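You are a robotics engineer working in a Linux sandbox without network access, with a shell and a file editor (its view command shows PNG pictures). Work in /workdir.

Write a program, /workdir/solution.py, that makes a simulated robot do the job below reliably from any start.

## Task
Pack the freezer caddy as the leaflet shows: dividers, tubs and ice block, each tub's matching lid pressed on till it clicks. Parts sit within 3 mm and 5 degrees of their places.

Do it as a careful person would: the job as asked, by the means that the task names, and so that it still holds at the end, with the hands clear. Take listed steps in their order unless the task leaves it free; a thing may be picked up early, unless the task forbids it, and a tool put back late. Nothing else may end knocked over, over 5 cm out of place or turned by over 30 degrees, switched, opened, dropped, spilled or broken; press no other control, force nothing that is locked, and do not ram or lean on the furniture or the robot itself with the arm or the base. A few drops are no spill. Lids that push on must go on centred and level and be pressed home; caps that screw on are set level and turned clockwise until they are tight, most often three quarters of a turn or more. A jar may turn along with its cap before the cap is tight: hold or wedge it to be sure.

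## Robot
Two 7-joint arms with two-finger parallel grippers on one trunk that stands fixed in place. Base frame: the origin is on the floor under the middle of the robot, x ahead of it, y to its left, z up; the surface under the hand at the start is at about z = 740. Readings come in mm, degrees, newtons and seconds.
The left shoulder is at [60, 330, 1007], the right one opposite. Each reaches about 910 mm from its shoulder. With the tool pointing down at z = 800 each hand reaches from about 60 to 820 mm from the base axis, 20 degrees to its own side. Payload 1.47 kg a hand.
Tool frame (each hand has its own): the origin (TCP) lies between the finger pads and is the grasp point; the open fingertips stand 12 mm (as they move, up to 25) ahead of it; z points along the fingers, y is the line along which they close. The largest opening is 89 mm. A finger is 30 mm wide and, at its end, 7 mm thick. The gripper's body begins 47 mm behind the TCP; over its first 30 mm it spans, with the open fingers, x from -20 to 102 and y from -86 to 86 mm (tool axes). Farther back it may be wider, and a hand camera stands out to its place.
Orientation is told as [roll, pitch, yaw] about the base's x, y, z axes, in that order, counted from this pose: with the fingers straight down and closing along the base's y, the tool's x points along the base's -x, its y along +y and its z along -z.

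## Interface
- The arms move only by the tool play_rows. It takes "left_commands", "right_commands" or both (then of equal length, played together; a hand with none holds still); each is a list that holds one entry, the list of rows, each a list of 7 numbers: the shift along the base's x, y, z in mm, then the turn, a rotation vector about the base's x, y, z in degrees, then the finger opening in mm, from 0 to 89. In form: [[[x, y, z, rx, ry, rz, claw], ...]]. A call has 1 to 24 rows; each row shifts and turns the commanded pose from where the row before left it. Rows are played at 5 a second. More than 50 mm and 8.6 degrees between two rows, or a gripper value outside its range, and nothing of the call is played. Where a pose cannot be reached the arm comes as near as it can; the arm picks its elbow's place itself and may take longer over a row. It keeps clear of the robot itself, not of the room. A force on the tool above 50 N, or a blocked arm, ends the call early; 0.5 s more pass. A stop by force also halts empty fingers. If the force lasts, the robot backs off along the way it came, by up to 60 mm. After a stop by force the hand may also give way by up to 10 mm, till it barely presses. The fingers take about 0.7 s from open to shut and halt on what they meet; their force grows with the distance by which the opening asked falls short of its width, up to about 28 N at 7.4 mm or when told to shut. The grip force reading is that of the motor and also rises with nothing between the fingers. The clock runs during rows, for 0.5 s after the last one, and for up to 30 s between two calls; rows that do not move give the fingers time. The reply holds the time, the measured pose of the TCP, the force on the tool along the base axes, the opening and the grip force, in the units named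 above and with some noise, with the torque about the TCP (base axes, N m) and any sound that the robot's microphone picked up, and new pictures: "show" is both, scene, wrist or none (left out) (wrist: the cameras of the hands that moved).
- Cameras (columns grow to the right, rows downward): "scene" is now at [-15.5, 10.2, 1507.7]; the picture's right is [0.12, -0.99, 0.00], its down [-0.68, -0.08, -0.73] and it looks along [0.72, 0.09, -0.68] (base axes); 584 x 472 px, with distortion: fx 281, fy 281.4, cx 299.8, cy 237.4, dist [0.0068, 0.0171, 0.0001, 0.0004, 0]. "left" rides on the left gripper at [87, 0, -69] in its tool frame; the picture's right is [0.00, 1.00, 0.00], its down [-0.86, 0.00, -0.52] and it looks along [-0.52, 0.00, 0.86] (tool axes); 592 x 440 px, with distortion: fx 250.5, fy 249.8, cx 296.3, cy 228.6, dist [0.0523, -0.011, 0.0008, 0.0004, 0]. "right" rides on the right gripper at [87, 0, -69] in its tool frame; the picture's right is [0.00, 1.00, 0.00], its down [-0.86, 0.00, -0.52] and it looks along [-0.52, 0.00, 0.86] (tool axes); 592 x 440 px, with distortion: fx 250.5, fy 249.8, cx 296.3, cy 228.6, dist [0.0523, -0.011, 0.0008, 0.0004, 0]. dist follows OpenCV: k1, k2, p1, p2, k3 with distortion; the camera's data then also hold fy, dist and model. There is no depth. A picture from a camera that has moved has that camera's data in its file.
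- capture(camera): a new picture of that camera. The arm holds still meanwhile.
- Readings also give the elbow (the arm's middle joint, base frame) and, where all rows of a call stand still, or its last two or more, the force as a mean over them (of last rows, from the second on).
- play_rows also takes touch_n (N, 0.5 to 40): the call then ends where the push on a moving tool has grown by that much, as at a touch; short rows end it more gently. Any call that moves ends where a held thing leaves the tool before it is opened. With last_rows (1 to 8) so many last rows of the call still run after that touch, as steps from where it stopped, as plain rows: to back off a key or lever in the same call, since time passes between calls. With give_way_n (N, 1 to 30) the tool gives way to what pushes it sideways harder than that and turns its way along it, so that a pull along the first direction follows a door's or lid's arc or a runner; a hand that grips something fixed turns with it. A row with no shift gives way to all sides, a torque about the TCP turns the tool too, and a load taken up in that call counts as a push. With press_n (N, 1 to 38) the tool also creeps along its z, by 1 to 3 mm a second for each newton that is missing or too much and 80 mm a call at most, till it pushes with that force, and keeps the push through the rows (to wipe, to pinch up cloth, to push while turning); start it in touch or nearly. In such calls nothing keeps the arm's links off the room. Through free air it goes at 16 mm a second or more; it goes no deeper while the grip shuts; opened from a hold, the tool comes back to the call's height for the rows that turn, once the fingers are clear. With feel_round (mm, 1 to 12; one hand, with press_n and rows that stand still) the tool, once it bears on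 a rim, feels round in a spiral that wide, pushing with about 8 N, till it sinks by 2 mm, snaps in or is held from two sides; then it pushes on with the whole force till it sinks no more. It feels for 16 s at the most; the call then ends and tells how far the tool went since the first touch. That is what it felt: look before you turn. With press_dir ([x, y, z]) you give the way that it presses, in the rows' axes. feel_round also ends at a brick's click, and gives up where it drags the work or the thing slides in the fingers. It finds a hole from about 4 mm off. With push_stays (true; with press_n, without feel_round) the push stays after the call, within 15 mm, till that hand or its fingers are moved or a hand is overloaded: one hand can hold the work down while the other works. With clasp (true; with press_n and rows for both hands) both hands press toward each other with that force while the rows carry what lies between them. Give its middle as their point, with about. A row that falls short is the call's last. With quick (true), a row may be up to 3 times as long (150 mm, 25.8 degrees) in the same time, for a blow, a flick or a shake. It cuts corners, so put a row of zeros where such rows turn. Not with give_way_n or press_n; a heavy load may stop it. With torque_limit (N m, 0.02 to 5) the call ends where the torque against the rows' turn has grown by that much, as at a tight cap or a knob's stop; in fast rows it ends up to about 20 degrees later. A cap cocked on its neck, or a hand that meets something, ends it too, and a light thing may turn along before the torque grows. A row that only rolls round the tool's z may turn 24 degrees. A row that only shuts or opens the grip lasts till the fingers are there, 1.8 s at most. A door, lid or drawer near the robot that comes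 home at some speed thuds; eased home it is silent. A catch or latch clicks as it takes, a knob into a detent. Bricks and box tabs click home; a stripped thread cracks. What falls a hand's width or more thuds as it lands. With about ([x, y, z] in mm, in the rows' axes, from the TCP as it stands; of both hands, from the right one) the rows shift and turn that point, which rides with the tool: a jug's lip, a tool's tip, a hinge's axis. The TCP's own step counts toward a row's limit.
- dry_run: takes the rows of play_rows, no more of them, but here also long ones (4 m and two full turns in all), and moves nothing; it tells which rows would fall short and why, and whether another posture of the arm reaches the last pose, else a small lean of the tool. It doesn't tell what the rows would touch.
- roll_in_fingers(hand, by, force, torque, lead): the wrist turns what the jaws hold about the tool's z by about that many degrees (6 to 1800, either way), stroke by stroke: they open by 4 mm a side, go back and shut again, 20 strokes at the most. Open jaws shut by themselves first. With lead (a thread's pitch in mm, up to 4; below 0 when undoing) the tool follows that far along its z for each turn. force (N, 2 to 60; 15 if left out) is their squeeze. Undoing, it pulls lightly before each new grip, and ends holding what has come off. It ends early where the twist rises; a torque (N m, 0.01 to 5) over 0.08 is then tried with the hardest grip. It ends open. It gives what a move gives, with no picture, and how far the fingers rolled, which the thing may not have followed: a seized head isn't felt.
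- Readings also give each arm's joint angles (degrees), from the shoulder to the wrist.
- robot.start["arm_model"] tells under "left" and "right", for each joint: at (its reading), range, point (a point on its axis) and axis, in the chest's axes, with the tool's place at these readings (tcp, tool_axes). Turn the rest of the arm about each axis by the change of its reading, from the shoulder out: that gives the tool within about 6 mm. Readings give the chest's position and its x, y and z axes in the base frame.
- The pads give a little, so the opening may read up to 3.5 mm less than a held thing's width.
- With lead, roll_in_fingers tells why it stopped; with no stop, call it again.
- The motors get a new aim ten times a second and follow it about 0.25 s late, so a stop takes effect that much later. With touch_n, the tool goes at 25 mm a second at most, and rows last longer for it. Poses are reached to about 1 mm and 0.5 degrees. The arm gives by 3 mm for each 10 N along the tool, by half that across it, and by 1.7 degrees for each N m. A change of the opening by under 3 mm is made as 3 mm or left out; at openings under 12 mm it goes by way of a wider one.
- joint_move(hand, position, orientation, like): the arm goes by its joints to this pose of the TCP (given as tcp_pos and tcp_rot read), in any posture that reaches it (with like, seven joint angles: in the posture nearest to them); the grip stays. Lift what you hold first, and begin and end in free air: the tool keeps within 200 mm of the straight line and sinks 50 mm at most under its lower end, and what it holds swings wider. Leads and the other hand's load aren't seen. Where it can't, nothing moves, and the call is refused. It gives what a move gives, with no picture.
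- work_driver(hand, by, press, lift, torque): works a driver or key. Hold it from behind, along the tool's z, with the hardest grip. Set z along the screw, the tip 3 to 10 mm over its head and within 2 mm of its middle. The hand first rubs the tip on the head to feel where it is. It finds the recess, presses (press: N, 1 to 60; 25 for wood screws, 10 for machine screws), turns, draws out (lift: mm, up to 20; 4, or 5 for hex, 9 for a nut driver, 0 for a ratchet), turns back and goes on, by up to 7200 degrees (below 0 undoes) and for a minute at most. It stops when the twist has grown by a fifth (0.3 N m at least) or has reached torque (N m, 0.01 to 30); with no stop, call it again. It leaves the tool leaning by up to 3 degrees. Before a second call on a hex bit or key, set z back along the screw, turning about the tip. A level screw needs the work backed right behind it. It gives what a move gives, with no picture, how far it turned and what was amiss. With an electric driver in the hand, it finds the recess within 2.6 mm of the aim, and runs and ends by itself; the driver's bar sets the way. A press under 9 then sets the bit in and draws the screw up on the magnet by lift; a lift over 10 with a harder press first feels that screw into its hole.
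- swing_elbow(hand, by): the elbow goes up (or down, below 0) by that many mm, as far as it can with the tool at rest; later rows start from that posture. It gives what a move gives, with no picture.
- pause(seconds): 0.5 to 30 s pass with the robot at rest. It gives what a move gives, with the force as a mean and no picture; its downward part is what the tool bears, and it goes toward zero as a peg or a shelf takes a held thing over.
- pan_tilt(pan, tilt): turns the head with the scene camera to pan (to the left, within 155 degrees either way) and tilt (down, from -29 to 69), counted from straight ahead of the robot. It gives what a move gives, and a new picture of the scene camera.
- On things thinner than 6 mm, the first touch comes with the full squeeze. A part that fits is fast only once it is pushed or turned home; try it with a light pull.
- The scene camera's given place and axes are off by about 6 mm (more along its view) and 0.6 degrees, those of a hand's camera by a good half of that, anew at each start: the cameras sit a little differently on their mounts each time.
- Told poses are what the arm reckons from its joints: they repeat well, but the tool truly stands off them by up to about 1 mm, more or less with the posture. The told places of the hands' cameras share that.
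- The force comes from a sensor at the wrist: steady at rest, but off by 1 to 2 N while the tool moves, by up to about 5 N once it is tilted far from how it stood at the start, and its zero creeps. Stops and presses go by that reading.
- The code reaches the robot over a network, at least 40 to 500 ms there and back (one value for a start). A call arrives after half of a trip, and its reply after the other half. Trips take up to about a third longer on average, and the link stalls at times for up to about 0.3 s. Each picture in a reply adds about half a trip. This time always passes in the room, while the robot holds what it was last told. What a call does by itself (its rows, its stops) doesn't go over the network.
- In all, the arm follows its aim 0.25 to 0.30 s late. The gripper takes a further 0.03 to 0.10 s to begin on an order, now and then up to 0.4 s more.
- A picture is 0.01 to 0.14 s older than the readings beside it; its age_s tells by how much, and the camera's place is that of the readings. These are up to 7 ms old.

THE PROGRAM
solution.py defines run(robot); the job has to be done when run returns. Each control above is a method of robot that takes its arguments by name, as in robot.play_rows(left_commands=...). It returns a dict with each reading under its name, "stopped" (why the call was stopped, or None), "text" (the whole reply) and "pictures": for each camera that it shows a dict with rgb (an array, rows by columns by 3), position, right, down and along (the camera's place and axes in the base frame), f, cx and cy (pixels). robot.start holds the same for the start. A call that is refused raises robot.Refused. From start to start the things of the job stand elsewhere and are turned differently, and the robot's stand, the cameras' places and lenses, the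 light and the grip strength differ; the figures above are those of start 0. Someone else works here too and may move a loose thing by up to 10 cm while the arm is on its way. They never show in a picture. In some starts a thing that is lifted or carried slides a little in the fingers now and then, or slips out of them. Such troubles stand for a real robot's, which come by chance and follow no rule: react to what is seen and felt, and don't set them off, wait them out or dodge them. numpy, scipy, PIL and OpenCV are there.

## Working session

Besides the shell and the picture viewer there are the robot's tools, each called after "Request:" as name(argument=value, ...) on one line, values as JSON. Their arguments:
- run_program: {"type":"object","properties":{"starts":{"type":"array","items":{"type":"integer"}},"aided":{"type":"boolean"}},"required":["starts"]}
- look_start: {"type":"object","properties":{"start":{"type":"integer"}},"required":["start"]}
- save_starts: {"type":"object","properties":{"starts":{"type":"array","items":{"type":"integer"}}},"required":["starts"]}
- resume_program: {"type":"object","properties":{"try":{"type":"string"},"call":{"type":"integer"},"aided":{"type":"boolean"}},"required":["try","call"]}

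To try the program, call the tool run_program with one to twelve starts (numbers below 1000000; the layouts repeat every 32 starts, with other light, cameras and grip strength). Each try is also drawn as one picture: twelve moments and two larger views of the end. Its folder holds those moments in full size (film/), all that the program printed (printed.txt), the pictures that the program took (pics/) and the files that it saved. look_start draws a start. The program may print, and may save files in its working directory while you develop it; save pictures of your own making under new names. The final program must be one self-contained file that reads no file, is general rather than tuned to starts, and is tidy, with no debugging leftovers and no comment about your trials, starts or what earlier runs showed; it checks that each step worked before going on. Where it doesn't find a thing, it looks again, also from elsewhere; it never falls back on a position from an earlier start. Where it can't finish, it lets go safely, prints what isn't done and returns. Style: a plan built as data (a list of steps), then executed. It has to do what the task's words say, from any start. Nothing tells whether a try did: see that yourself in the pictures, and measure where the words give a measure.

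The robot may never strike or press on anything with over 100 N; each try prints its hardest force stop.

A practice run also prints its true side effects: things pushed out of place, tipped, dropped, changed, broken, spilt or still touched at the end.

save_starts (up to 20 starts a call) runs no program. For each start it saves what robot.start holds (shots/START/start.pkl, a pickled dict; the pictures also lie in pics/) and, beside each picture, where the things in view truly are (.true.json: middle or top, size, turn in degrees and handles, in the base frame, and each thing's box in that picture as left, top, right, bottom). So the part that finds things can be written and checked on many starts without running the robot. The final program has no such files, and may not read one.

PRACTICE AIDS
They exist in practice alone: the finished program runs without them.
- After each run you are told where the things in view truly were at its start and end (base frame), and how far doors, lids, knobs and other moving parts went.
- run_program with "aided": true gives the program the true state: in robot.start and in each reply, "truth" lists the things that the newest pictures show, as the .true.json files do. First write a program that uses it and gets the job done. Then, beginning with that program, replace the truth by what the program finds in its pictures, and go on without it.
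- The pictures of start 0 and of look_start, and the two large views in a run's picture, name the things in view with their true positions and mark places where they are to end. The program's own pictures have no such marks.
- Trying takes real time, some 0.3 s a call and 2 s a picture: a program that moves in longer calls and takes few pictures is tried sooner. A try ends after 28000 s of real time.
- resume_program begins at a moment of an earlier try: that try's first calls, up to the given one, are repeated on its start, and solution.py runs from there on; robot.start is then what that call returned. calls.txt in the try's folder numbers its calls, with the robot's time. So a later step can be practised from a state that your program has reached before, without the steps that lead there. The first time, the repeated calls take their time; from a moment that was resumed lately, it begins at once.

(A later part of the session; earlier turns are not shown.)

View /workdir/view/a.png

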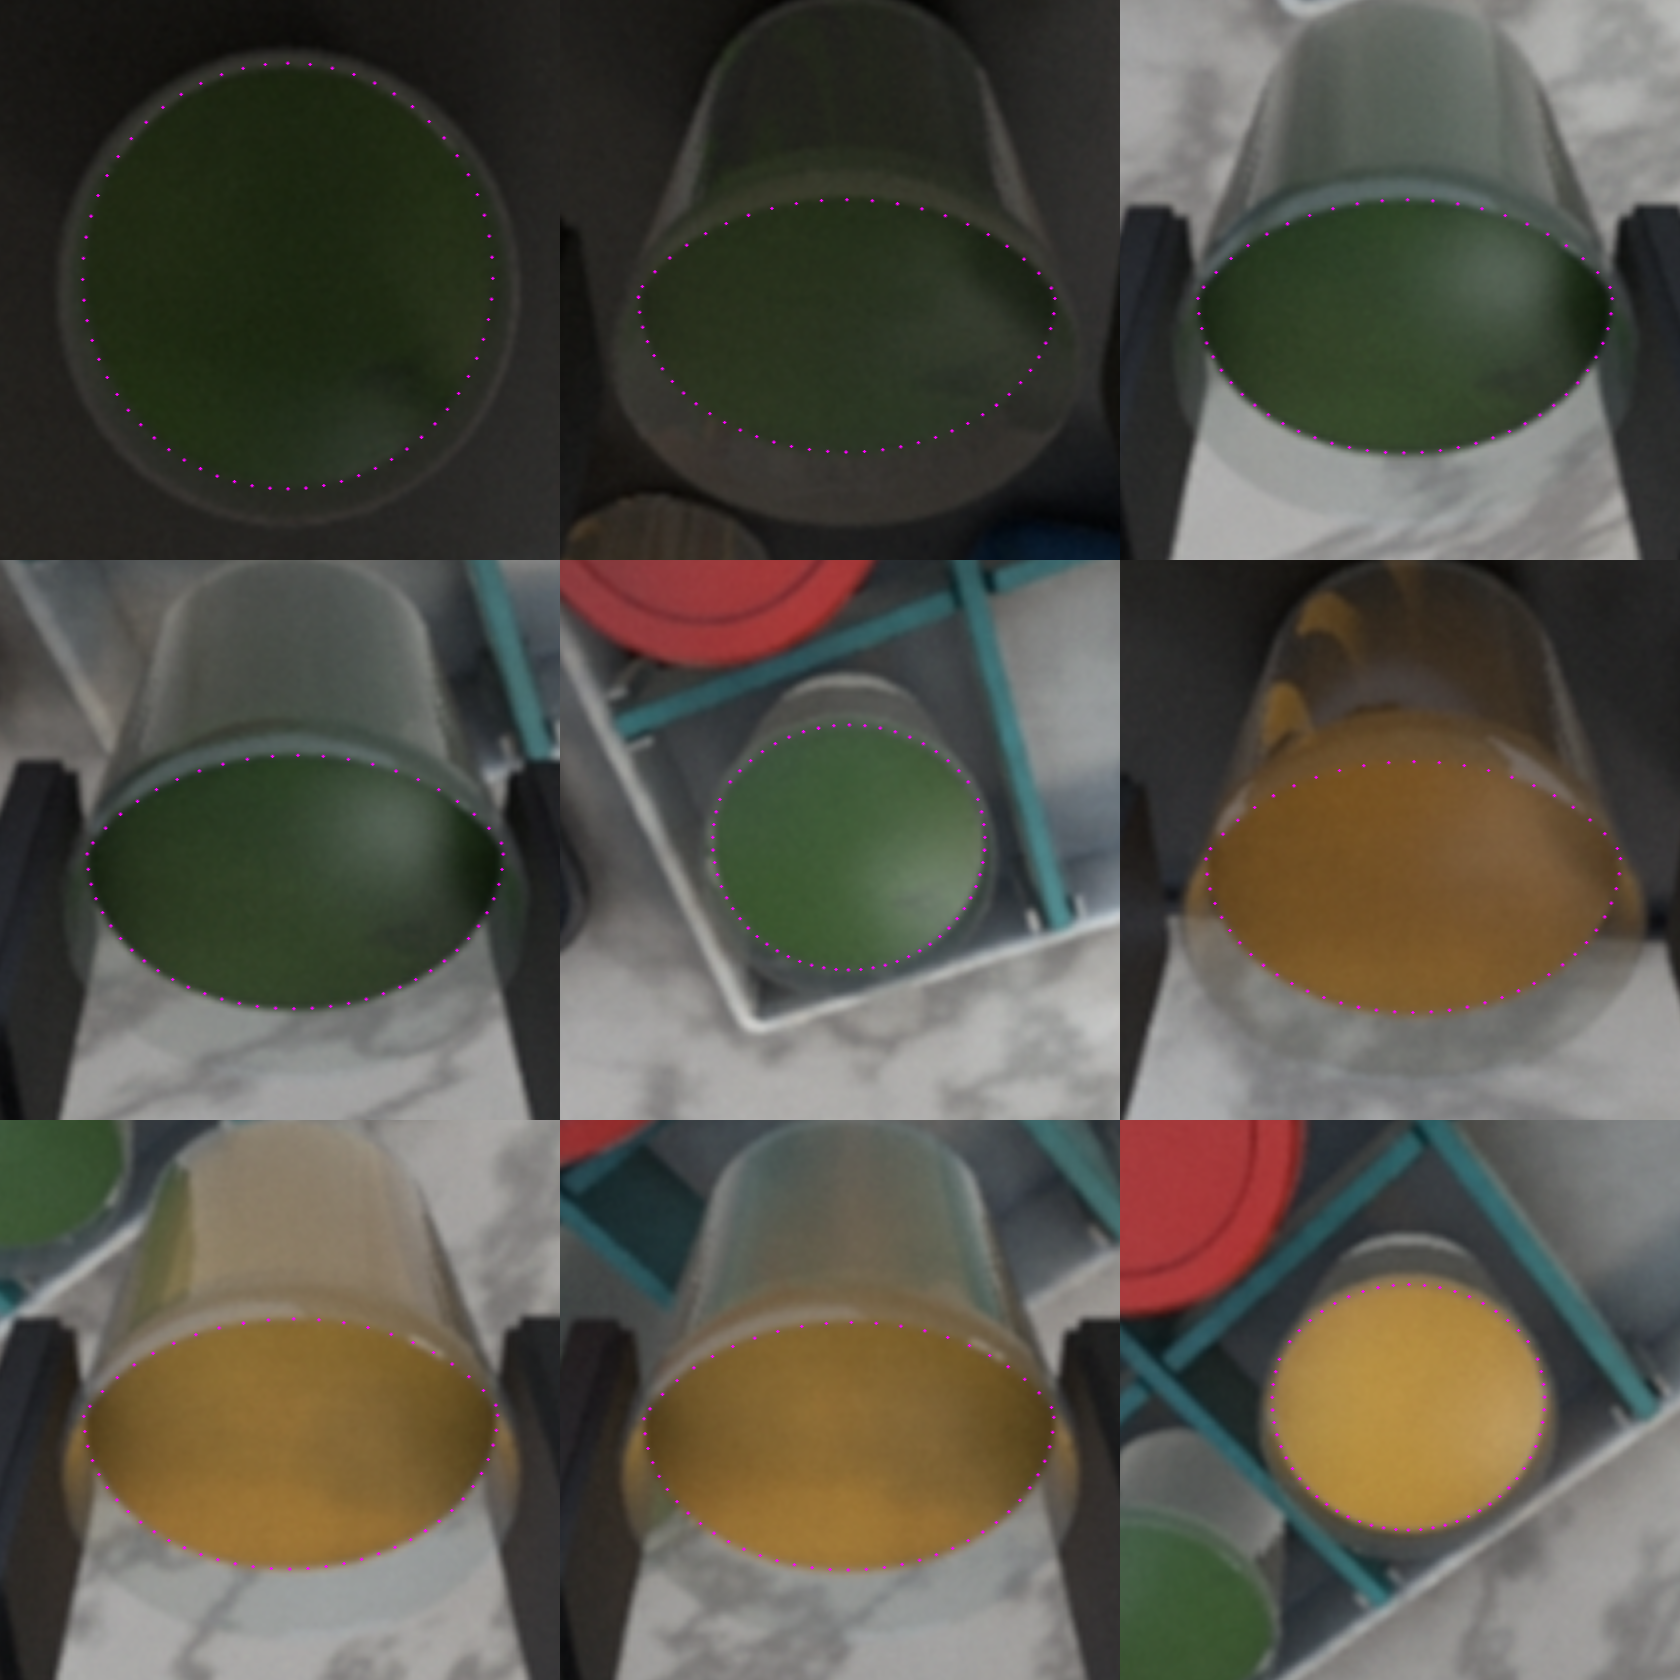

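```bash
cd /workdir && ls && wc -l src/*.py && cat src/a_geometry.py src/b_vision.py
```

```text
L.py
base0.py
build.py
cal0.py
dev.py
exp1.py
exp2.py
exp3.py
fix0.pkl
kin.py
m1.py
m2.py
m3.py
m4.py
m5.py
pics
prog.py
runs
s.sh
shots
solution.py
src
src_v1
start0
t1.py
t2.py
t3.py
t4.py
tools.py
view
vis0.py
  120 src/a_geometry.py
  272 src/b_vision.py
  141 src/c_things.py
  178 src/d_arm.py
  103 src/e_grips.py
  345 src/f_packer.py
   33 src/g_plan.py
   55 src/shim.py
 1247 total
"""Packs the freezer caddy as its leaflet shows: dividers, tubs, lids and ice block.

Lengths are in mm, angles in degrees and forces in N.
"""
import itertools
from collections import Counter
from dataclasses import dataclass

import cv2
import numpy as np
from scipy.optimize import least_squares
from scipy.spatial.transform import Rotation

# ---------------------------------------------------------------- geometry

X, Y, Z = np.eye(3)
FINGERS_DOWN = np.diag([-1.0, 1.0, -1.0])
CAMERA_IN_TOOL = np.array([87.0, 0.0, -69.0])
CAMERA_TILT = 31.0              # tilt of the tool at which its camera looks straight down
TABLE = 740.0
FLOOR = TABLE + 4.0             # inside the trays, the rack and the caddy
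CLEAR = TABLE + 78.0            # above everything that stands on the table


class Trouble(Exception):
    """A step did not go as it should."""


def turn(vector):
    """The matrix of a rotation vector."""
    return cv2.Rodrigues(np.radians(np.asarray(vector, float)))[0]


def turn_vector(matrix):
    return Rotation.from_matrix(matrix).as_rotvec(degrees=True)


def unit(v):
    return v / np.maximum(np.linalg.norm(v, axis=-1, keepdims=True), 1e-9)


def wrap(angle, period=360.0):
    return (angle + period / 2) % period - period / 2


def heading(v):
    return float(np.degrees(np.arctan2(v[1], v[0])))


def flat_distance(a, b):
    return float(np.hypot(a[0] - b[0], a[1] - b[1]))


class Pose:
    """A frame: its origin p and its axes, the columns of R."""

    def __init__(self, p=(0, 0, 0), R=np.eye(3)):
        self.p, self.R = np.array(p, float), np.array(R, float)

    def __matmul__(self, other):
        return Pose(self.world(other.p), self.R @ other.R)

    def inverse(self):
        return Pose(-self.p @ self.R, self.R.T)

    def world(self, points):
        return np.asarray(points, float) @ self.R.T + self.p

    def local(self, points):
        return (np.asarray(points, float) - self.p) @ self.R

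    def shifted(self, by):
        return Pose(self.p + by, self.R)

    def nudged(self, x):
        """Shifted by x[:3] and turned by x[3:], both in its own axes."""
        return self @ Pose(x[:3], turn(x[3:]))

    @property
    def yaw(self):
        return heading(self.R[:, 0])


def upright(p, yaw=0.0):
    return Pose(p, turn(Z * yaw))


def tool_axes(yaw, tilt=0.0):
    """Fingers down, turned by yaw, with the camera's side raised by tilt."""
    return turn(Z * yaw) @ turn(Y * tilt) @ FINGERS_DOWN


def camera_over(point, yaw, tilt=CAMERA_TILT):
    """The tool pose that brings the hand's camera to this point."""
    R = tool_axes(yaw, tilt)
    return Pose(point - R @ CAMERA_IN_TOOL, R)


def fingertip(gap):
    """How far the fingertips stand ahead of the TCP; they ride on 55 mm links."""
    return float(np.sqrt(55.0 ** 2 - (gap / 2 - 9.0) ** 2) - 29.75)


def corners(xs, ys, zs):
    return np.array(list(itertools.product(xs, ys, zs)), float)


def circle(radius, z=0.0, count=24):
    a = np.arange(count) * 2 * np.pi / count
    return np.c_[radius * np.cos(a), radius * np.sin(a), np.full(count, float(z))]


def gripper_hulls(gap):
    """Convex pieces of the gripper, in the tool frame."""
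    tip, half = fingertip(gap), gap / 2
    finger = [corners((-15, 15), (half, half + 7), (tip, tip - 39)),
              corners((-9, 9), (half, half + 13), (tip - 7, tip - 40)),
              np.r_[corners((-15, 15), (half + 3, half + 18), (tip - 37,)),
                    corners((-15, 15), (14, half + 48), (tip - 72,))]]
    return finger + [hull * (1, -1, 1) for hull in finger] + [corners((-24, 24), (-50, 50), (-43, -80))]


# ---------------------------------------------------------------- pictures

HUES = {"red": (5, 17), "yellow": (42, 13), "green": (103, 34), "teal": (184, 19), "blue": (215, 13)}


class View:
    """A picture of a hand's camera, with the camera's corrected place."""

    def __init__(self, picture, tool, gap, mount=np.zeros(6), white=np.ones(3)):
        self.rgb = picture["rgb"].astype(np.float32) / np.float32(white)
        self.K = np.array([[picture["f"], 0, picture["cx"]],
                           [0, picture.get("fy", picture["f"]), picture["cy"]], [0, 0, 1.0]])
        self.dist = np.array(picture.get("dist", np.zeros(5)), float)
        u, _, vt = np.linalg.svd(np.c_[picture["right"], picture["down"], picture["along"]])
        self.told = Pose(picture["position"], u @ vt)
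        self.tool, self.gap = tool, gap
        self.maps = {}
        self.remount(mount)

    def remount(self, mount):
        self.camera = self.told.nudged(mount)
        self.free = np.zeros(self.rgb.shape[:2], np.uint8)
        self.free[3:-3, 3:-3] = 1
        self.free = self.without([self.tool.world(hull) for hull in gripper_hulls(self.gap)])

    def without(self, hulls):
        """The mask of usable pixels, less those that the convex hulls cover."""
        covered = np.zeros_like(self.free)
        for hull in hulls:
            cv2.fillConvexPoly(covered, cv2.convexHull(np.int32(np.round(self.project(hull)))), 1)
        return self.free & (1 - cv2.dilate(covered, np.ones((7, 7), np.uint8)))

    def project(self, points):
        q = self.camera.local(points)
        xy = q[..., :2] / np.maximum(q[..., 2:], 1e-3)
        k1, k2, p1, p2, k3 = self.dist
        r = np.minimum((xy * xy).sum(-1), 3.0)
        x, y = np.clip(xy[..., 0], -20, 20), np.clip(xy[..., 1], -20, 20)
        gain = 1 + r * (k1 + r * (k2 + r * k3))
        return np.stack([self.K[0, 0] * (x * gain + 2 * p1 * x * y + p2 * (r + 2 * x * x)) + self.K[0, 2],
                         self.K[1, 1] * (y * gain + 2 * p2 * x * y + p1 * (r + 2 * y * y)) + self.K[1, 2]], -1)

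    def sees(self, points):
        return bool(sample(self.free, self.project(points)).all())

    def channel(self, name):
        """A map in which things of that colour stand out; "white" is brightness."""
        if name not in self.maps:
            r, g, b = cv2.split(cv2.GaussianBlur(self.rgb, (0, 0), 0.7))
            self.maps[name] = {"red": lambda: r - (g + b) / 2, "yellow": lambda: (r + g) / 2 - b,
                               "green": lambda: 1.5 * (g - 0.35 * r - 0.65 * b),
                               "teal": lambda: np.minimum(g, b) - r, "blue": lambda: b - (r + g) / 2,
                               "white": lambda: 80 * np.log((r + g + b) / 3 + 20)}[name]()
        return self.maps[name]

    def coloured(self, name):
        """How surely each pixel has that colour, from 0 to 1."""
        if "hsv" not in self.maps:
            self.maps["hsv"] = cv2.cvtColor(cv2.GaussianBlur(self.rgb, (0, 0), 1.0), cv2.COLOR_RGB2HSV)
        hue, saturation, value = cv2.split(self.maps["hsv"])
        middle, width = HUES[name]
        least = {"green": 0.17, "teal": 0.2}.get(name, 0.3)
        return (np.clip((width - np.abs(wrap(hue - middle))) / 4 + 0.5, 0, 1)
                * np.clip((saturation * value / (value + 5) - least) / 0.15, 0, 1)).astype(np.float32)

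    def bright_lines(self):
        """How surely each pixel lies on a thin bright line, from 0 to 1."""
        lines = cv2.morphologyEx(self.channel("white"), cv2.MORPH_TOPHAT, np.ones((9, 9), np.uint8))
        return np.clip((lines - 2) / 8, 0, 1)


def sample(image, pixels):
    pixels = np.asarray(pixels, np.float32)
    if pixels.ndim == 2:
        return sample(image, pixels[None])[0]
    return cv2.remap(image, pixels[..., 0], pixels[..., 1], cv2.INTER_LINEAR)


class Grid:
    """A level raster, on which pictures are laid out as seen from above."""

    def __init__(self, middle, reach, step):
        self.step, self.low = step, np.asarray(middle[:2], float) - reach
        self.xy = self.low + np.stack(np.meshgrid(*[np.arange(0, 2 * r, step) for r in np.broadcast_to(reach, 2)]), -1)

    def lay(self, view, image, z):
        """The image on the plane at height z, and where on that plane the view sees."""
        pixels = view.project(np.dstack([self.xy, np.full(self.xy.shape[:2], z)]))
        return sample(image, pixels), sample(view.free, pixels) > 0

    def point(self, column, row, z):
        return np.r_[self.low + self.step * np.array([column, row]), z]


# ---------------------------------------------------------------- camera mounts

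def texture_matches(views, half=14, search=10):
    """Pairs of views with the rays in which both see the same patches of the table."""
    grid = Grid(np.mean([view.tool.p for view in views], 0), 280, 1.2)
    layers = []
    for view in views:
        layer, seen = grid.lay(view, view.channel("white"), TABLE)
        inner = cv2.erode(np.uint8(seen), np.ones((2 * (half + search) + 1,) * 2, np.uint8), borderValue=0)
        layers.append((cv2.GaussianBlur(layer, (0, 0), 1.0) - cv2.GaussianBlur(layer, (0, 0), 6), inner > 0))
    matches, wide = [], half + search
    for a, b in itertools.combinations(range(len(views)), 2):
        pairs = []
        for i, j in 20 * np.argwhere((layers[a][1] & layers[b][1])[::20, ::20]):
            patch = layers[a][0][i - half:i + half + 1, j - half:j + half + 1]
            if patch.std() < 0.5:
                continue
            score = cv2.matchTemplate(layers[b][0][i - wide:i + wide + 1, j - wide:j + wide + 1],
                                      patch, cv2.TM_CCOEFF_NORMED)
            _, best, _, (column, row) = cv2.minMaxLoc(score)
            if best < 0.8 or not 0 < min(column, row) <= max(column, row) < 2 * search:
                continue
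            w = score[row - 1:row + 2, column - 1:column + 2]
            cross = (w[0, 0] + w[2, 2] - w[0, 2] - w[2, 0]) / 4
            bend = np.array([[w[1, 0] - 2 * best + w[1, 2], cross], [cross, w[0, 1] - 2 * best + w[2, 1]]])
            if np.linalg.eigvalsh(bend)[1] < -0.02:
                fine = np.linalg.solve(bend, [(w[1, 0] - w[1, 2]) / 2, (w[0, 1] - w[2, 1]) / 2])
                pairs.append((grid.point(j, i, TABLE),
                              grid.point(j + column - search + fine[0], i + row - search + fine[1], TABLE)))
        if pairs:
            here, there = np.array(pairs).transpose(1, 0, 2)
            matches.append((a, b, views[a].camera.local(here), views[b].camera.local(there)))
    return matches


def find_mount(views):
    """How the camera truly sits on the hand: the correction with which all views agree on the table."""
    def on_table(camera, rays):
        d = rays @ camera.R.T
        return camera.p[:2] + d[:, :2] * (TABLE - camera.p[2]) / d[:, 2:]

    def misses(x):
        cameras = [view.told.nudged(x) for view in views]
        return np.concatenate([(on_table(cameras[a], here) - on_table(cameras[b], there)).ravel()
                               for a, b, here, there in matches] + [x / (8, 8, 12, 1, 1, 1)])

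    mount = np.zeros(6)
    for scale in (1.5, 0.5):
        matches = texture_matches(views)
        if len(matches) < len(views):
            return None
        mount = least_squares(misses, mount, loss="cauchy", f_scale=scale).x
        for view in views:
            view.remount(mount)
    return mount if np.median(np.abs(misses(mount))) < 0.7 else None


# ---------------------------------------------------------------- outlines

@dataclass
class Edges:
    """Points on a thing's rounded edges, each between two faces with the normals side and top."""
    points: np.ndarray
    along: np.ndarray
    side: np.ndarray
    top: np.ndarray
    rounding: float
    colour: str
    window: tuple = ()          # the radius and height of a level disc that the points must be seen against

    def outline(self, eye):
        """The points that are on the outline as seen from eye, and their outward normals."""
        out = unit(np.cross(self.along, eye - self.points))
        out *= np.sign((out * (self.side + self.top)).sum(1))[:, None]
        on = ((out * self.side).sum(1) >= 0) & ((out * self.top).sum(1) >= -0.02)
        if self.window:
            rays = self.points - eye
            on &= np.hypot(*(eye + rays * (self.window[1] - eye[2]) / rays[:, 2:]).T[:2]) < self.window[0]
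        inner = self.points - self.rounding * (self.side + self.top)
        return (inner + self.rounding * out)[on], self.along[on], out[on]


def box_edges(size, rounding, colour, pitch, margin=4.0, top_only=False):
    """The edges of a box that stands on the origin."""
    half, rows = np.array(size) / 2, []
    for k, (i, j) in enumerate(((1, 2), (0, 2), (0, 1))):
        reach = max(half[k] - margin, 0.0)
        for t, si, sj in itertools.product(np.linspace(-reach, reach, int(2 * reach / pitch) + 1), (-1, 1), (-1, 1)):
            if not top_only or (j == 2 and sj > 0):
                along, side, top = np.eye(3)[k], si * np.eye(3)[i], sj * np.eye(3)[j]
                rows.append((t * along + (side + top) * half + Z * half[2], along, side, top))
    return Edges(*np.array(rows).transpose(1, 0, 2), rounding, colour)


def ring_edges(radius, levels, rounding, colour, window=(), count=64):
    """Level circles round the origin; each level is (z, 1 for a top edge, -1 for a foot, 0 for a bare disc)."""
    side = np.tile(circle(1, 0, count), (len(levels), 1))
    z, facing = np.repeat(np.array(levels, float), count, 0).T
    return Edges(radius * side + np.outer(z, Z), np.cross(Z, side), side, np.outer(facing, Z), rounding, colour, window)


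@dataclass
class Fit:
    pose: Pose
    support: float              # the share of the outline in sight that lies on an edge
    count: int                  # the number of points on an edge
    change: np.ndarray          # the shift and turn from the guess
    doubt: np.ndarray           # how far these may be off

    def __bool__(self):
        return self.support > 0.55 and self.count > 15


def edge_points(view, free, edges, pose, reach):
    """Searches the picture across the outline; gives the edges found and the number of points in sight."""
    points, along, out = edges.outline(pose.local(view.camera.p))
    if not len(points):
        return None, 0
    pixels = view.project(pose.world(points))
    tangent = unit(view.project(pose.world(points + 0.2 * along)) - pixels)
    normal = tangent[:, ::-1] * (1, -1)
    scale = ((view.project(pose.world(points + 0.2 * out)) - pixels) * normal).sum(1) / 0.2
    normal *= np.sign(scale)[:, None]
    seen = sample(free, pixels) > 0
    if not seen.any():
        return None, 0
    points, pixels, tangent, normal = points[seen], pixels[seen], tangent[seen], normal[seen]
    span = max(reach * np.median(np.abs(scale[seen])), 2.0)
    steps = np.arange(-np.ceil(span) - 1, np.ceil(span) + 1.1, 0.5)
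    line = pixels[:, None] + normal[:, None] * steps[:, None]
    profile = sum(sample(view.channel(edges.colour), line + k * tangent[:, None]) for k in (-1.5, 0, 1.5)) / 3
    fall = (profile[:, :-4] - profile[:, 4:]) / 2 * (sample(free, line)[:, 2:-2] > 0)
    steps, rows = steps[2:-2], np.arange(len(points))
    best = np.clip((fall * np.exp(-0.5 * (steps / span) ** 2)).argmax(1), 1, len(steps) - 2)
    for _ in range(3):
        best = np.clip(best + np.argmax([fall[rows, best + k] for k in (-1, 0, 1)], 0) - 1, 1, len(steps) - 2)
    before, peak, after = (fall[rows, best + k] for k in (-1, 0, 1))
    good = (peak > max(1.5, 0.2 * np.percentile(peak, 75))) & (peak >= before) & (peak >= after)
    offset = steps[best] + 0.25 * (before - after) / np.minimum(before - 2 * peak + after, -1e-6)
    return (view, points[good], (pixels + normal * offset[:, None])[good], normal[good]), len(points)


def fit_outline(views, shape, guess, freedom, reaches=(6, 3, 1.5), hiding=(), axes=None):
    """Moves a shape (a list of Edges) from the guess till its outline lies on the edges in the views.

    freedom tells how far the guess may be off along and about the axes (its own, if none are given).
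    hiding lists the hulls of things that stand in front.
    """
    freedom, axes = np.array(freedom, float), axes or guess
    basis, offset = np.diag(freedom)[:, freedom > 0], axes.inverse() @ guess
    masks = [view.without(hiding) for view in views]

    def moved(x):
        return axes.nudged(basis @ x) @ offset

    def misses(x):
        pose = moved(x)
        return np.concatenate([((view.project(pose.world(points)) - pixels) * normal).sum(1)
                               for view, points, pixels, normal in found])

    x = np.zeros(basis.shape[1])
    for reach in reaches:
        results = [edge_points(view, mask, edges, moved(x), reach)
                   for view, mask in zip(views, masks) for edges in shape]
        found = [result for result, count in results if count and len(result[1])]
        if sum(len(result[1]) for result in found) < 8:
            return Fit(guess, 0.0, 0, 0 * freedom, freedom)
        for _ in range(5):
            miss = misses(x)
            slope = np.array([misses(x + 1e-3 * e) - miss for e in np.eye(len(x))]).T / 1e-3
            weight = 1 / (1 + (miss / max(0.5, 1.5 * np.median(np.abs(miss)))) ** 2)
            stiffness = slope.T @ (slope * weight[:, None]) + np.eye(len(x))
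            x = x - np.linalg.solve(stiffness, slope.T @ (weight * miss) + x)
    count = int((np.abs(misses(x)) < 1.2).sum())
    doubt = np.sqrt(np.diag(basis @ np.linalg.inv(stiffness) @ basis.T))
    return Fit(moved(x), count / sum(n for _, n in results), count, basis @ x, doubt)
```

```bash
cd /workdir && cat src/c_things.py src/d_arm.py
```

```text
# ---------------------------------------------------------------- things

@dataclass(eq=False)
class Kind:
    """A sort of thing. Its origin is the middle of its foot, and its length lies along x."""
    name: str
    size: tuple
    corner: float = 0.0         # the radius of its corners, seen from above
    period: float = 180.0       # the turn after which it looks the same; 0 if it is round
    wall: float = 0.0           # the thickness of its wall, if it is open above
    colour: str = "white"
    levels: tuple = ()          # heights at which its colour fills its outline
    shape: tuple = ()

    def distance(self, points):
        """How far points in its frame lie outside it, seen from above."""
        q = np.abs(points[..., :2]) - np.array(self.size[:2]) / 2 + self.corner
        outside = np.linalg.norm(np.maximum(q, 0), axis=-1) + np.minimum(q.max(-1), 0) - self.corner
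        return np.maximum(outside, -outside - self.wall) if self.wall else outside

    def hull(self):
        length, width, height = self.size
        if self.period:
            return corners((-length / 2, length / 2), (-width / 2, width / 2), (0, height))
        return np.r_[circle(length / 2), circle(length / 2, height)]


@dataclass(eq=False)
class Thing:
    kind: Kind
    pose: Pose

    def hull(self):
        return self.pose.world(self.kind.hull())

    def distance(self, points):
        """How far points lie beside or above it."""
        local = self.pose.local(points)
        return np.maximum(self.kind.distance(local), local[..., 2] - self.kind.size[2])


def divider(name, length, notches=()):
    """A plate on edge. Its ends and the dark notches in its top edge tell where it lies lengthwise."""
    ends = [(-length / 2, -1), (length / 2, 1)] + [(x - 3.5 * side, side) for x in notches for side in (-1, 1)]
    marks = [((x, y, 36), Y, side * X, 0 * Z) for x, side in ends for y in (-0.9, -0.3, 0.3, 0.9)]
    return Kind(name, (length, 4, 36), colour="teal", levels=(13, 23, 33),
                shape=(box_edges((length, 4, 36), 0.5, "teal", 4, 5),
                       Edges(*np.array(marks).transpose(1, 0, 2), 0, "teal")))


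def rim_edges():
    """Both edges of the caddy's rim, which is brighter than what lies beside it."""
    outer, inner = (box_edges((288 - less, 148 - less, 36), 0, "white", 4, 5, top_only=True) for less in (0, 8))
    outer.top = inner.top = np.zeros(3)
    inner.side = -inner.side
    return outer, inner


def food_edges(colour):
    """The food in a tub shows its colour where it is seen through the tub's mouth."""
    (r0, z0), (r1, z1) = (25.8, 44.5), (26.4, 56.0)
    return ring_edges(r0, [(z0, 0)], 0, colour, (r1, z1)), ring_edges(r1, [(z1, 0)], 0, colour, (r0, z0))


FOODS = {"tomato": "red", "broth": "yellow", "spinach": "green"}
TUBS = {food: Kind(f"{food} tub", (54, 54, 56), 27, 0, colour=colour, levels=(44.5,), shape=food_edges(colour))
        for food, colour in FOODS.items()}
LIDS = {food: Kind(f"{colour} lid", (60, 60, 12), 30, 0, colour=colour, levels=(12,),
                   shape=(ring_edges(29.8, [(12, 1), (0, -1)], 1.5, colour),)) for food, colour in FOODS.items()}
LONG, SHORT = divider("long divider", 279, (-70, 0, 70)), divider("short divider", 139)
CLOSED = {food: Kind(f"closed {food} tub", (60, 60, 60), 30, 0, colour=colour, levels=(60,),
                     shape=(ring_edges(29.8, [(60, 1), (48, -1)], 1.5, colour),)) for food, colour in FOODS.items()}
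ICE = Kind("ice block", (56, 56, 65), 7, 90, colour="blue", levels=(54,),
           shape=(box_edges((56, 56, 56), 7, "blue", 3, 9, top_only=True), box_edges((56, 56, 56), 7, "blue", 6, 9)))
CADDY = Kind("caddy", (288, 148, 36), wall=4, shape=rim_edges())
PARTS = [LONG, SHORT, ICE, *TUBS.values(), *LIDS.values()]


def refit(views, thing, within, hiding=()):
    """Fits a thing that stands level within so many mm of where it is thought to be."""
    kind = thing.kind
    freedom = (within, within, 1, 0, 0, 100 * within / kind.size[0] if kind.period else 0)
    return fit_outline(views, kind.shape, thing.pose, freedom, (1.5 * within, 3, 1.5), hiding)


def laid_out(views, images, heights):
    """A grid over the table, and on it each view's image: its least over the heights, masked where unseen."""
    grid, layers = Grid((600, np.mean([view.camera.p[1] for view in views])), (340, 520), 2.0), []
    for view, image in zip(views, images):
        layer, seen = zip(*[grid.lay(view, image, z) for z in heights])
        layers.append(np.ma.array(np.min(layer, 0), mask=~np.all(seen, 0)))
    return grid, np.ma.stack(layers)


def blobs(grid, mask, z):
    """The pose, length and width of each patch of the mask."""
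    for contour in cv2.findContours(np.uint8(mask), cv2.RETR_EXTERNAL, cv2.CHAIN_APPROX_NONE)[0]:
        middle, sides, yaw = cv2.minAreaRect(contour)
        yield (upright(grid.point(*middle, z), yaw + 90 * (sides[1] > sides[0])),
               grid.step * (np.sort(sides)[::-1] + 1))


def find_caddy(views, hiding=()):
    """Searches the table for the bright line of the caddy's rim."""
    grid, layers = laid_out(views, [view.bright_lines() for view in views], [TABLE + CADDY.size[2]])
    layer, best = np.float32(layers.mean(0).filled(0)), (0.0, None)
    offsets = Grid((0, 0), 172, grid.step).xy
    for yaw in np.arange(0, 180, 2.0):
        apart = CADDY.distance(offsets @ turn(Z * yaw)[:2, :2])
        rim, beside = np.clip(0.5 - apart / 2, 0, 1), np.abs(apart - 7) < 2
        score = cv2.filter2D(layer, -1, rim / rim.sum() - beside / beside.sum(), borderType=cv2.BORDER_CONSTANT)
        _, top, _, place = cv2.minMaxLoc(score)
        if top > best[0]:
            best = (top, upright(grid.point(*place, TABLE), yaw))
    return best[1] and refit(views, Thing(CADDY, best[1]), 4, hiding)


def find_parts(views):
    """The parts that two views or more agree on, by their colour, size and height; each with how well it fits."""
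    found = []
    for kind in PARTS:
        filled = [cv2.morphologyEx(view.coloured(kind.colour), cv2.MORPH_CLOSE, np.ones((5, 5))) for view in views]
        grid, layers = laid_out(views, filled, FLOOR + np.array(kind.levels))
        for guess, size in blobs(grid, layers.min(0).filled(0) > 0.4, FLOOR):
            middle = guess.world(circle(20, kind.levels[-1], 8))
            if np.all(np.abs(size - kind.size[:2]) < 14) and sum(view.sees(middle) for view in views) > 1:
                fit = refit(views, Thing(kind, guess), 4)
                if fit:
                    found.append((fit.support, Thing(kind, upright([*fit.pose.p[:2], FLOOR], fit.pose.yaw))))
    return found


def find_trays(views):
    """The dark trays, whose rims are in the fingers' way."""
    grid, layers = laid_out(views, [view.channel("white") - np.percentile(view.channel("white"), 75) for view in views],
                            [FLOOR + 5])
    dark = cv2.morphologyEx(np.uint8(layers.mean(0).filled(0) < -48), cv2.MORPH_OPEN, np.ones((3, 3), np.uint8))
    return [Thing(Kind("tray", (*size, 11), 10, wall=9), pose) for pose, size in blobs(grid, dark, TABLE)
            if 200 < size[1] <= size[0] < 350]


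# ---------------------------------------------------------------- arms

OPEN = 89.0
LONGEST_STRETCH = 641.0         # from the shoulder to the wrist, with the elbow a little bent


def swing_and_yaw(R):
    """Splits the tool's axes into a lean from the vertical (a rotation vector) and a yaw that follows it."""
    axis = np.cross(-Z, R[:, 2])
    swing = unit(axis) * np.degrees(np.arctan2(np.linalg.norm(axis), -R[2, 2]))
    yaw = heading((turn(-swing) @ R @ FINGERS_DOWN)[:, 0])
    return turn(-Z * yaw) @ swing, yaw


class Arm:
    """One arm with its gripper and camera. Keeps track of the commanded pose."""

    def __init__(self, body, side):
        self.body, self.side = body, side
        self.sign = 1 if side == "left" else -1
        model = body.reading["arm_model"][side]
        self.shoulder = np.array(model["point"][0]) + body.reading["chest position"]
        self.aim, self.claw = self.pose, OPEN
        self.mount, self.white = np.zeros(6), np.ones(3)

    def read(self, name):
        return self.body.reading[f"{self.side}_{name}"]

    @property
    def pose(self):
        R = Rotation.from_euler("xyz", self.read("tcp_rot"), degrees=True).as_matrix()
        return Pose(self.read("tcp_pos"), R @ FINGERS_DOWN)

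    @property
    def gap(self):
        return self.read("finger_gap")

    @property
    def force(self):
        return np.array(self.read("ft_force"))

    def stretch(self, pose):
        """The least distance from the shoulder at which the wrist can lie for this tool pose."""
        x, y, z = pose.local(self.shoulder)
        return float(np.hypot(np.hypot(x, y) - 76.0, z + 247.0))

    def twist(self, pose):
        """How far the last joint is from the middle of its range, counted like a yaw."""
        return wrap(heading(pose.local(self.shoulder)) + 180.0)

    def strain(self, pose):
        """0 for an easy pose, 1 at the end of the reach or of the last joint's range, and steeply more beyond."""
        return (max(0.0, (self.stretch(pose) - LONGEST_STRETCH + 25) / 25) ** 3
                + max(0.0, (abs(self.twist(pose)) - 90) / 50) ** 3)

    def within_reach(self, pose):
        """The pose, drawn toward the shoulder as far as need be."""
        inward = unit((self.shoulder - pose.p) * (1, 1, 0))
        return pose.shifted(1.1 * max(0.0, self.stretch(pose) - LONGEST_STRETCH) * inward)

    def path(self, start, twist, goal, step, pivot):
        """Poses from start to goal, with pivot (tool frame) on a straight line and the wrist not wound up."""
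        (swing0, yaw0), (swing1, yaw1) = swing_and_yaw(start.R), swing_and_yaw(goal.R)
        a, b = start.world(pivot), goal.world(pivot)
        spin = wrap(yaw1 - yaw0)
        ahead = twist + spin - wrap(heading(goal.p - self.shoulder) - heading(start.p - self.shoulder))
        spin += 360 * round((self.twist(goal) - ahead) / 360) if abs(ahead) > 150 else 0
        angle = np.hypot(spin, np.linalg.norm(swing1 - swing0))
        length = np.linalg.norm(b - a) + np.radians(angle) * np.linalg.norm(pivot)
        count = int(np.ceil(max(length / step, angle / 8.0, 1e-6)))
        weights = np.r_[0.4, np.ones(count), 0.4] if step > 10 and count > 1 else np.ones(count)
        poses = []
        for t in np.cumsum(weights) / weights.sum():
            R = turn(Z * (yaw0 + t * spin)) @ turn(swing0 + t * (swing1 - swing0)) @ FINGERS_DOWN
            pose = Pose(a + t * (b - a) - R @ pivot, R)
            poses.append(self.within_reach(pose) if abs(spin) > 20 else pose)
        return poses

    def play(self, poses, **options):
        """Plays rows through the poses. Gives the reason for a stop, or None."""
        for first in range(0, len(poses), 24):
            part = poses[first:first + 24]
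            rows = [[*(b.p - a.p).tolist(), *turn_vector(b.R @ a.R.T).tolist(), float(self.claw)]
                    for a, b in zip([self.aim] + part, part)]
            reply = self.body.call("play_rows", **{f"{self.side}_commands": [rows]}, **options)
            self.aim = self.pose if reply["stopped"] else part[-1]
            if reply["stopped"]:
                return reply["stopped"]
        return None

    def move(self, *goals, step=45.0, pivot=np.zeros(3), touch=None):
        """Goes through the goals. With touch, tells whether it stopped on something; else it has to arrive."""
        poses, start = [], self.aim
        twist = self.sign * self.read("joint angles")[6]
        for goal in goals:
            poses += self.path(start, twist, goal, step, pivot)
            start, twist = goal, self.twist(goal)
        stopped = self.play(poses + [start], **({"touch_n": touch} if touch else {}))
        if stopped:
            if touch and "force" in stopped:
                return True
            raise Trouble(f"the {self.side} arm was {stopped}")
        here = self.pose
        shift, angle = here.p - start.p, turn_vector(here.R @ start.R.T)
        if np.linalg.norm(shift) > 6 or np.linalg.norm(angle) > 2.5:
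            self.aim = here
            raise Trouble(f"the {self.side} arm fell short by {np.linalg.norm(shift):.0f} mm "
                          f"and {np.linalg.norm(angle):.0f} degrees")
        if not touch:
            self.aim = Pose(start.p + 0.4 * shift, turn(0.4 * angle) @ start.R)
        return False

    def press(self, force, sink):
        """Pushes down till something snaps, the force is reached or the tool has sunk so far; then eases off.

        The arm's joints give under the push, so each step steers the tool back over the spot.
        """
        start, rest, snaps = self.pose, self.force[2], self.body.snaps
        for _ in range(16):
            here = self.pose
            if self.body.snaps > snaps or self.force[2] - rest > force or start.p[2] - here.p[2] > sink:
                break
            goal = Pose(self.aim.p + (start.p - here.p) * (1, 1, 0) - 2.5 * Z, start.R @ here.R.T @ self.aim.R)
            if self.play([goal]):
                break
        print("   pressed", _, self.pose.p - start.p, self.force) #DBG
        self.move(Pose([*start.p[:2], self.pose.p[2]], start.R), step=5)
        return self.body.snaps > snaps

    def set_claw(self, opening):
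        self.claw = opening
        self.play([self.aim] * 2)

    def look(self):
        picture = self.body.call("capture", camera=self.side)["pictures"][self.side]
        return View(picture, self.pose, self.gap, self.mount, self.white)

    def calibrate(self):
        """Finds the camera's mount and colour cast from views of the bare table before the robot."""
        stations = [(0, 0, 160, 45, 0), (0, 0, 100, 135, 0), (0, 0, 160, 225, 0), (0, 0, 100, 305, 0),
                    (0, 0, 100, 225, 0), (0, 0, 130, 180, 25), (0, 0, 160, 135, 0), (-30, 0, 130, 110, -22),
                    (0, -30, 100, 45, 0)]
        for x, y in ((390, 200), (340, 110)):
            views = []
            for dx, dy, height, yaw, tilt in stations:
                self.move(Pose((x + dx, self.sign * (y + dy), TABLE + height), tool_axes(self.sign * yaw, tilt)))
                views.append(self.look())
            mount = find_mount(views)
            if mount is not None:
                pixels = np.concatenate([view.rgb[view.free > 0][::20] for view in views])
                grey = pixels[(np.ptp(pixels, axis=1) < 0.3 * pixels.max(1)) & (pixels.max(1) > 80)]
                self.mount, self.white = mount, np.median(grey / grey.mean(1, keepdims=True), 0)
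                return
        raise Trouble(f"the {self.side} camera could not be calibrated")


class Body:
    """The robot, with its newest readings and what it has heard."""

    def __init__(self, robot):
        self.robot, self.reading = robot, dict(robot.start)
        self.snaps = 0
        self.left, self.right = Arm(self, "left"), Arm(self, "right")

    def call(self, control, **arguments):
        try:
            reply = getattr(self.robot, control)(**arguments)
        except self.robot.Refused as refusal:
            raise Trouble(f"{control} was refused: {refusal}")
        self.reading.update(reply)
        self.snaps += sum(line.count("snap") + line.count("click")
                          for line in reply["text"].splitlines() if line.startswith("heard"))
        return reply

    def other(self, arm):
        return self.right if arm is self.left else self.left
```

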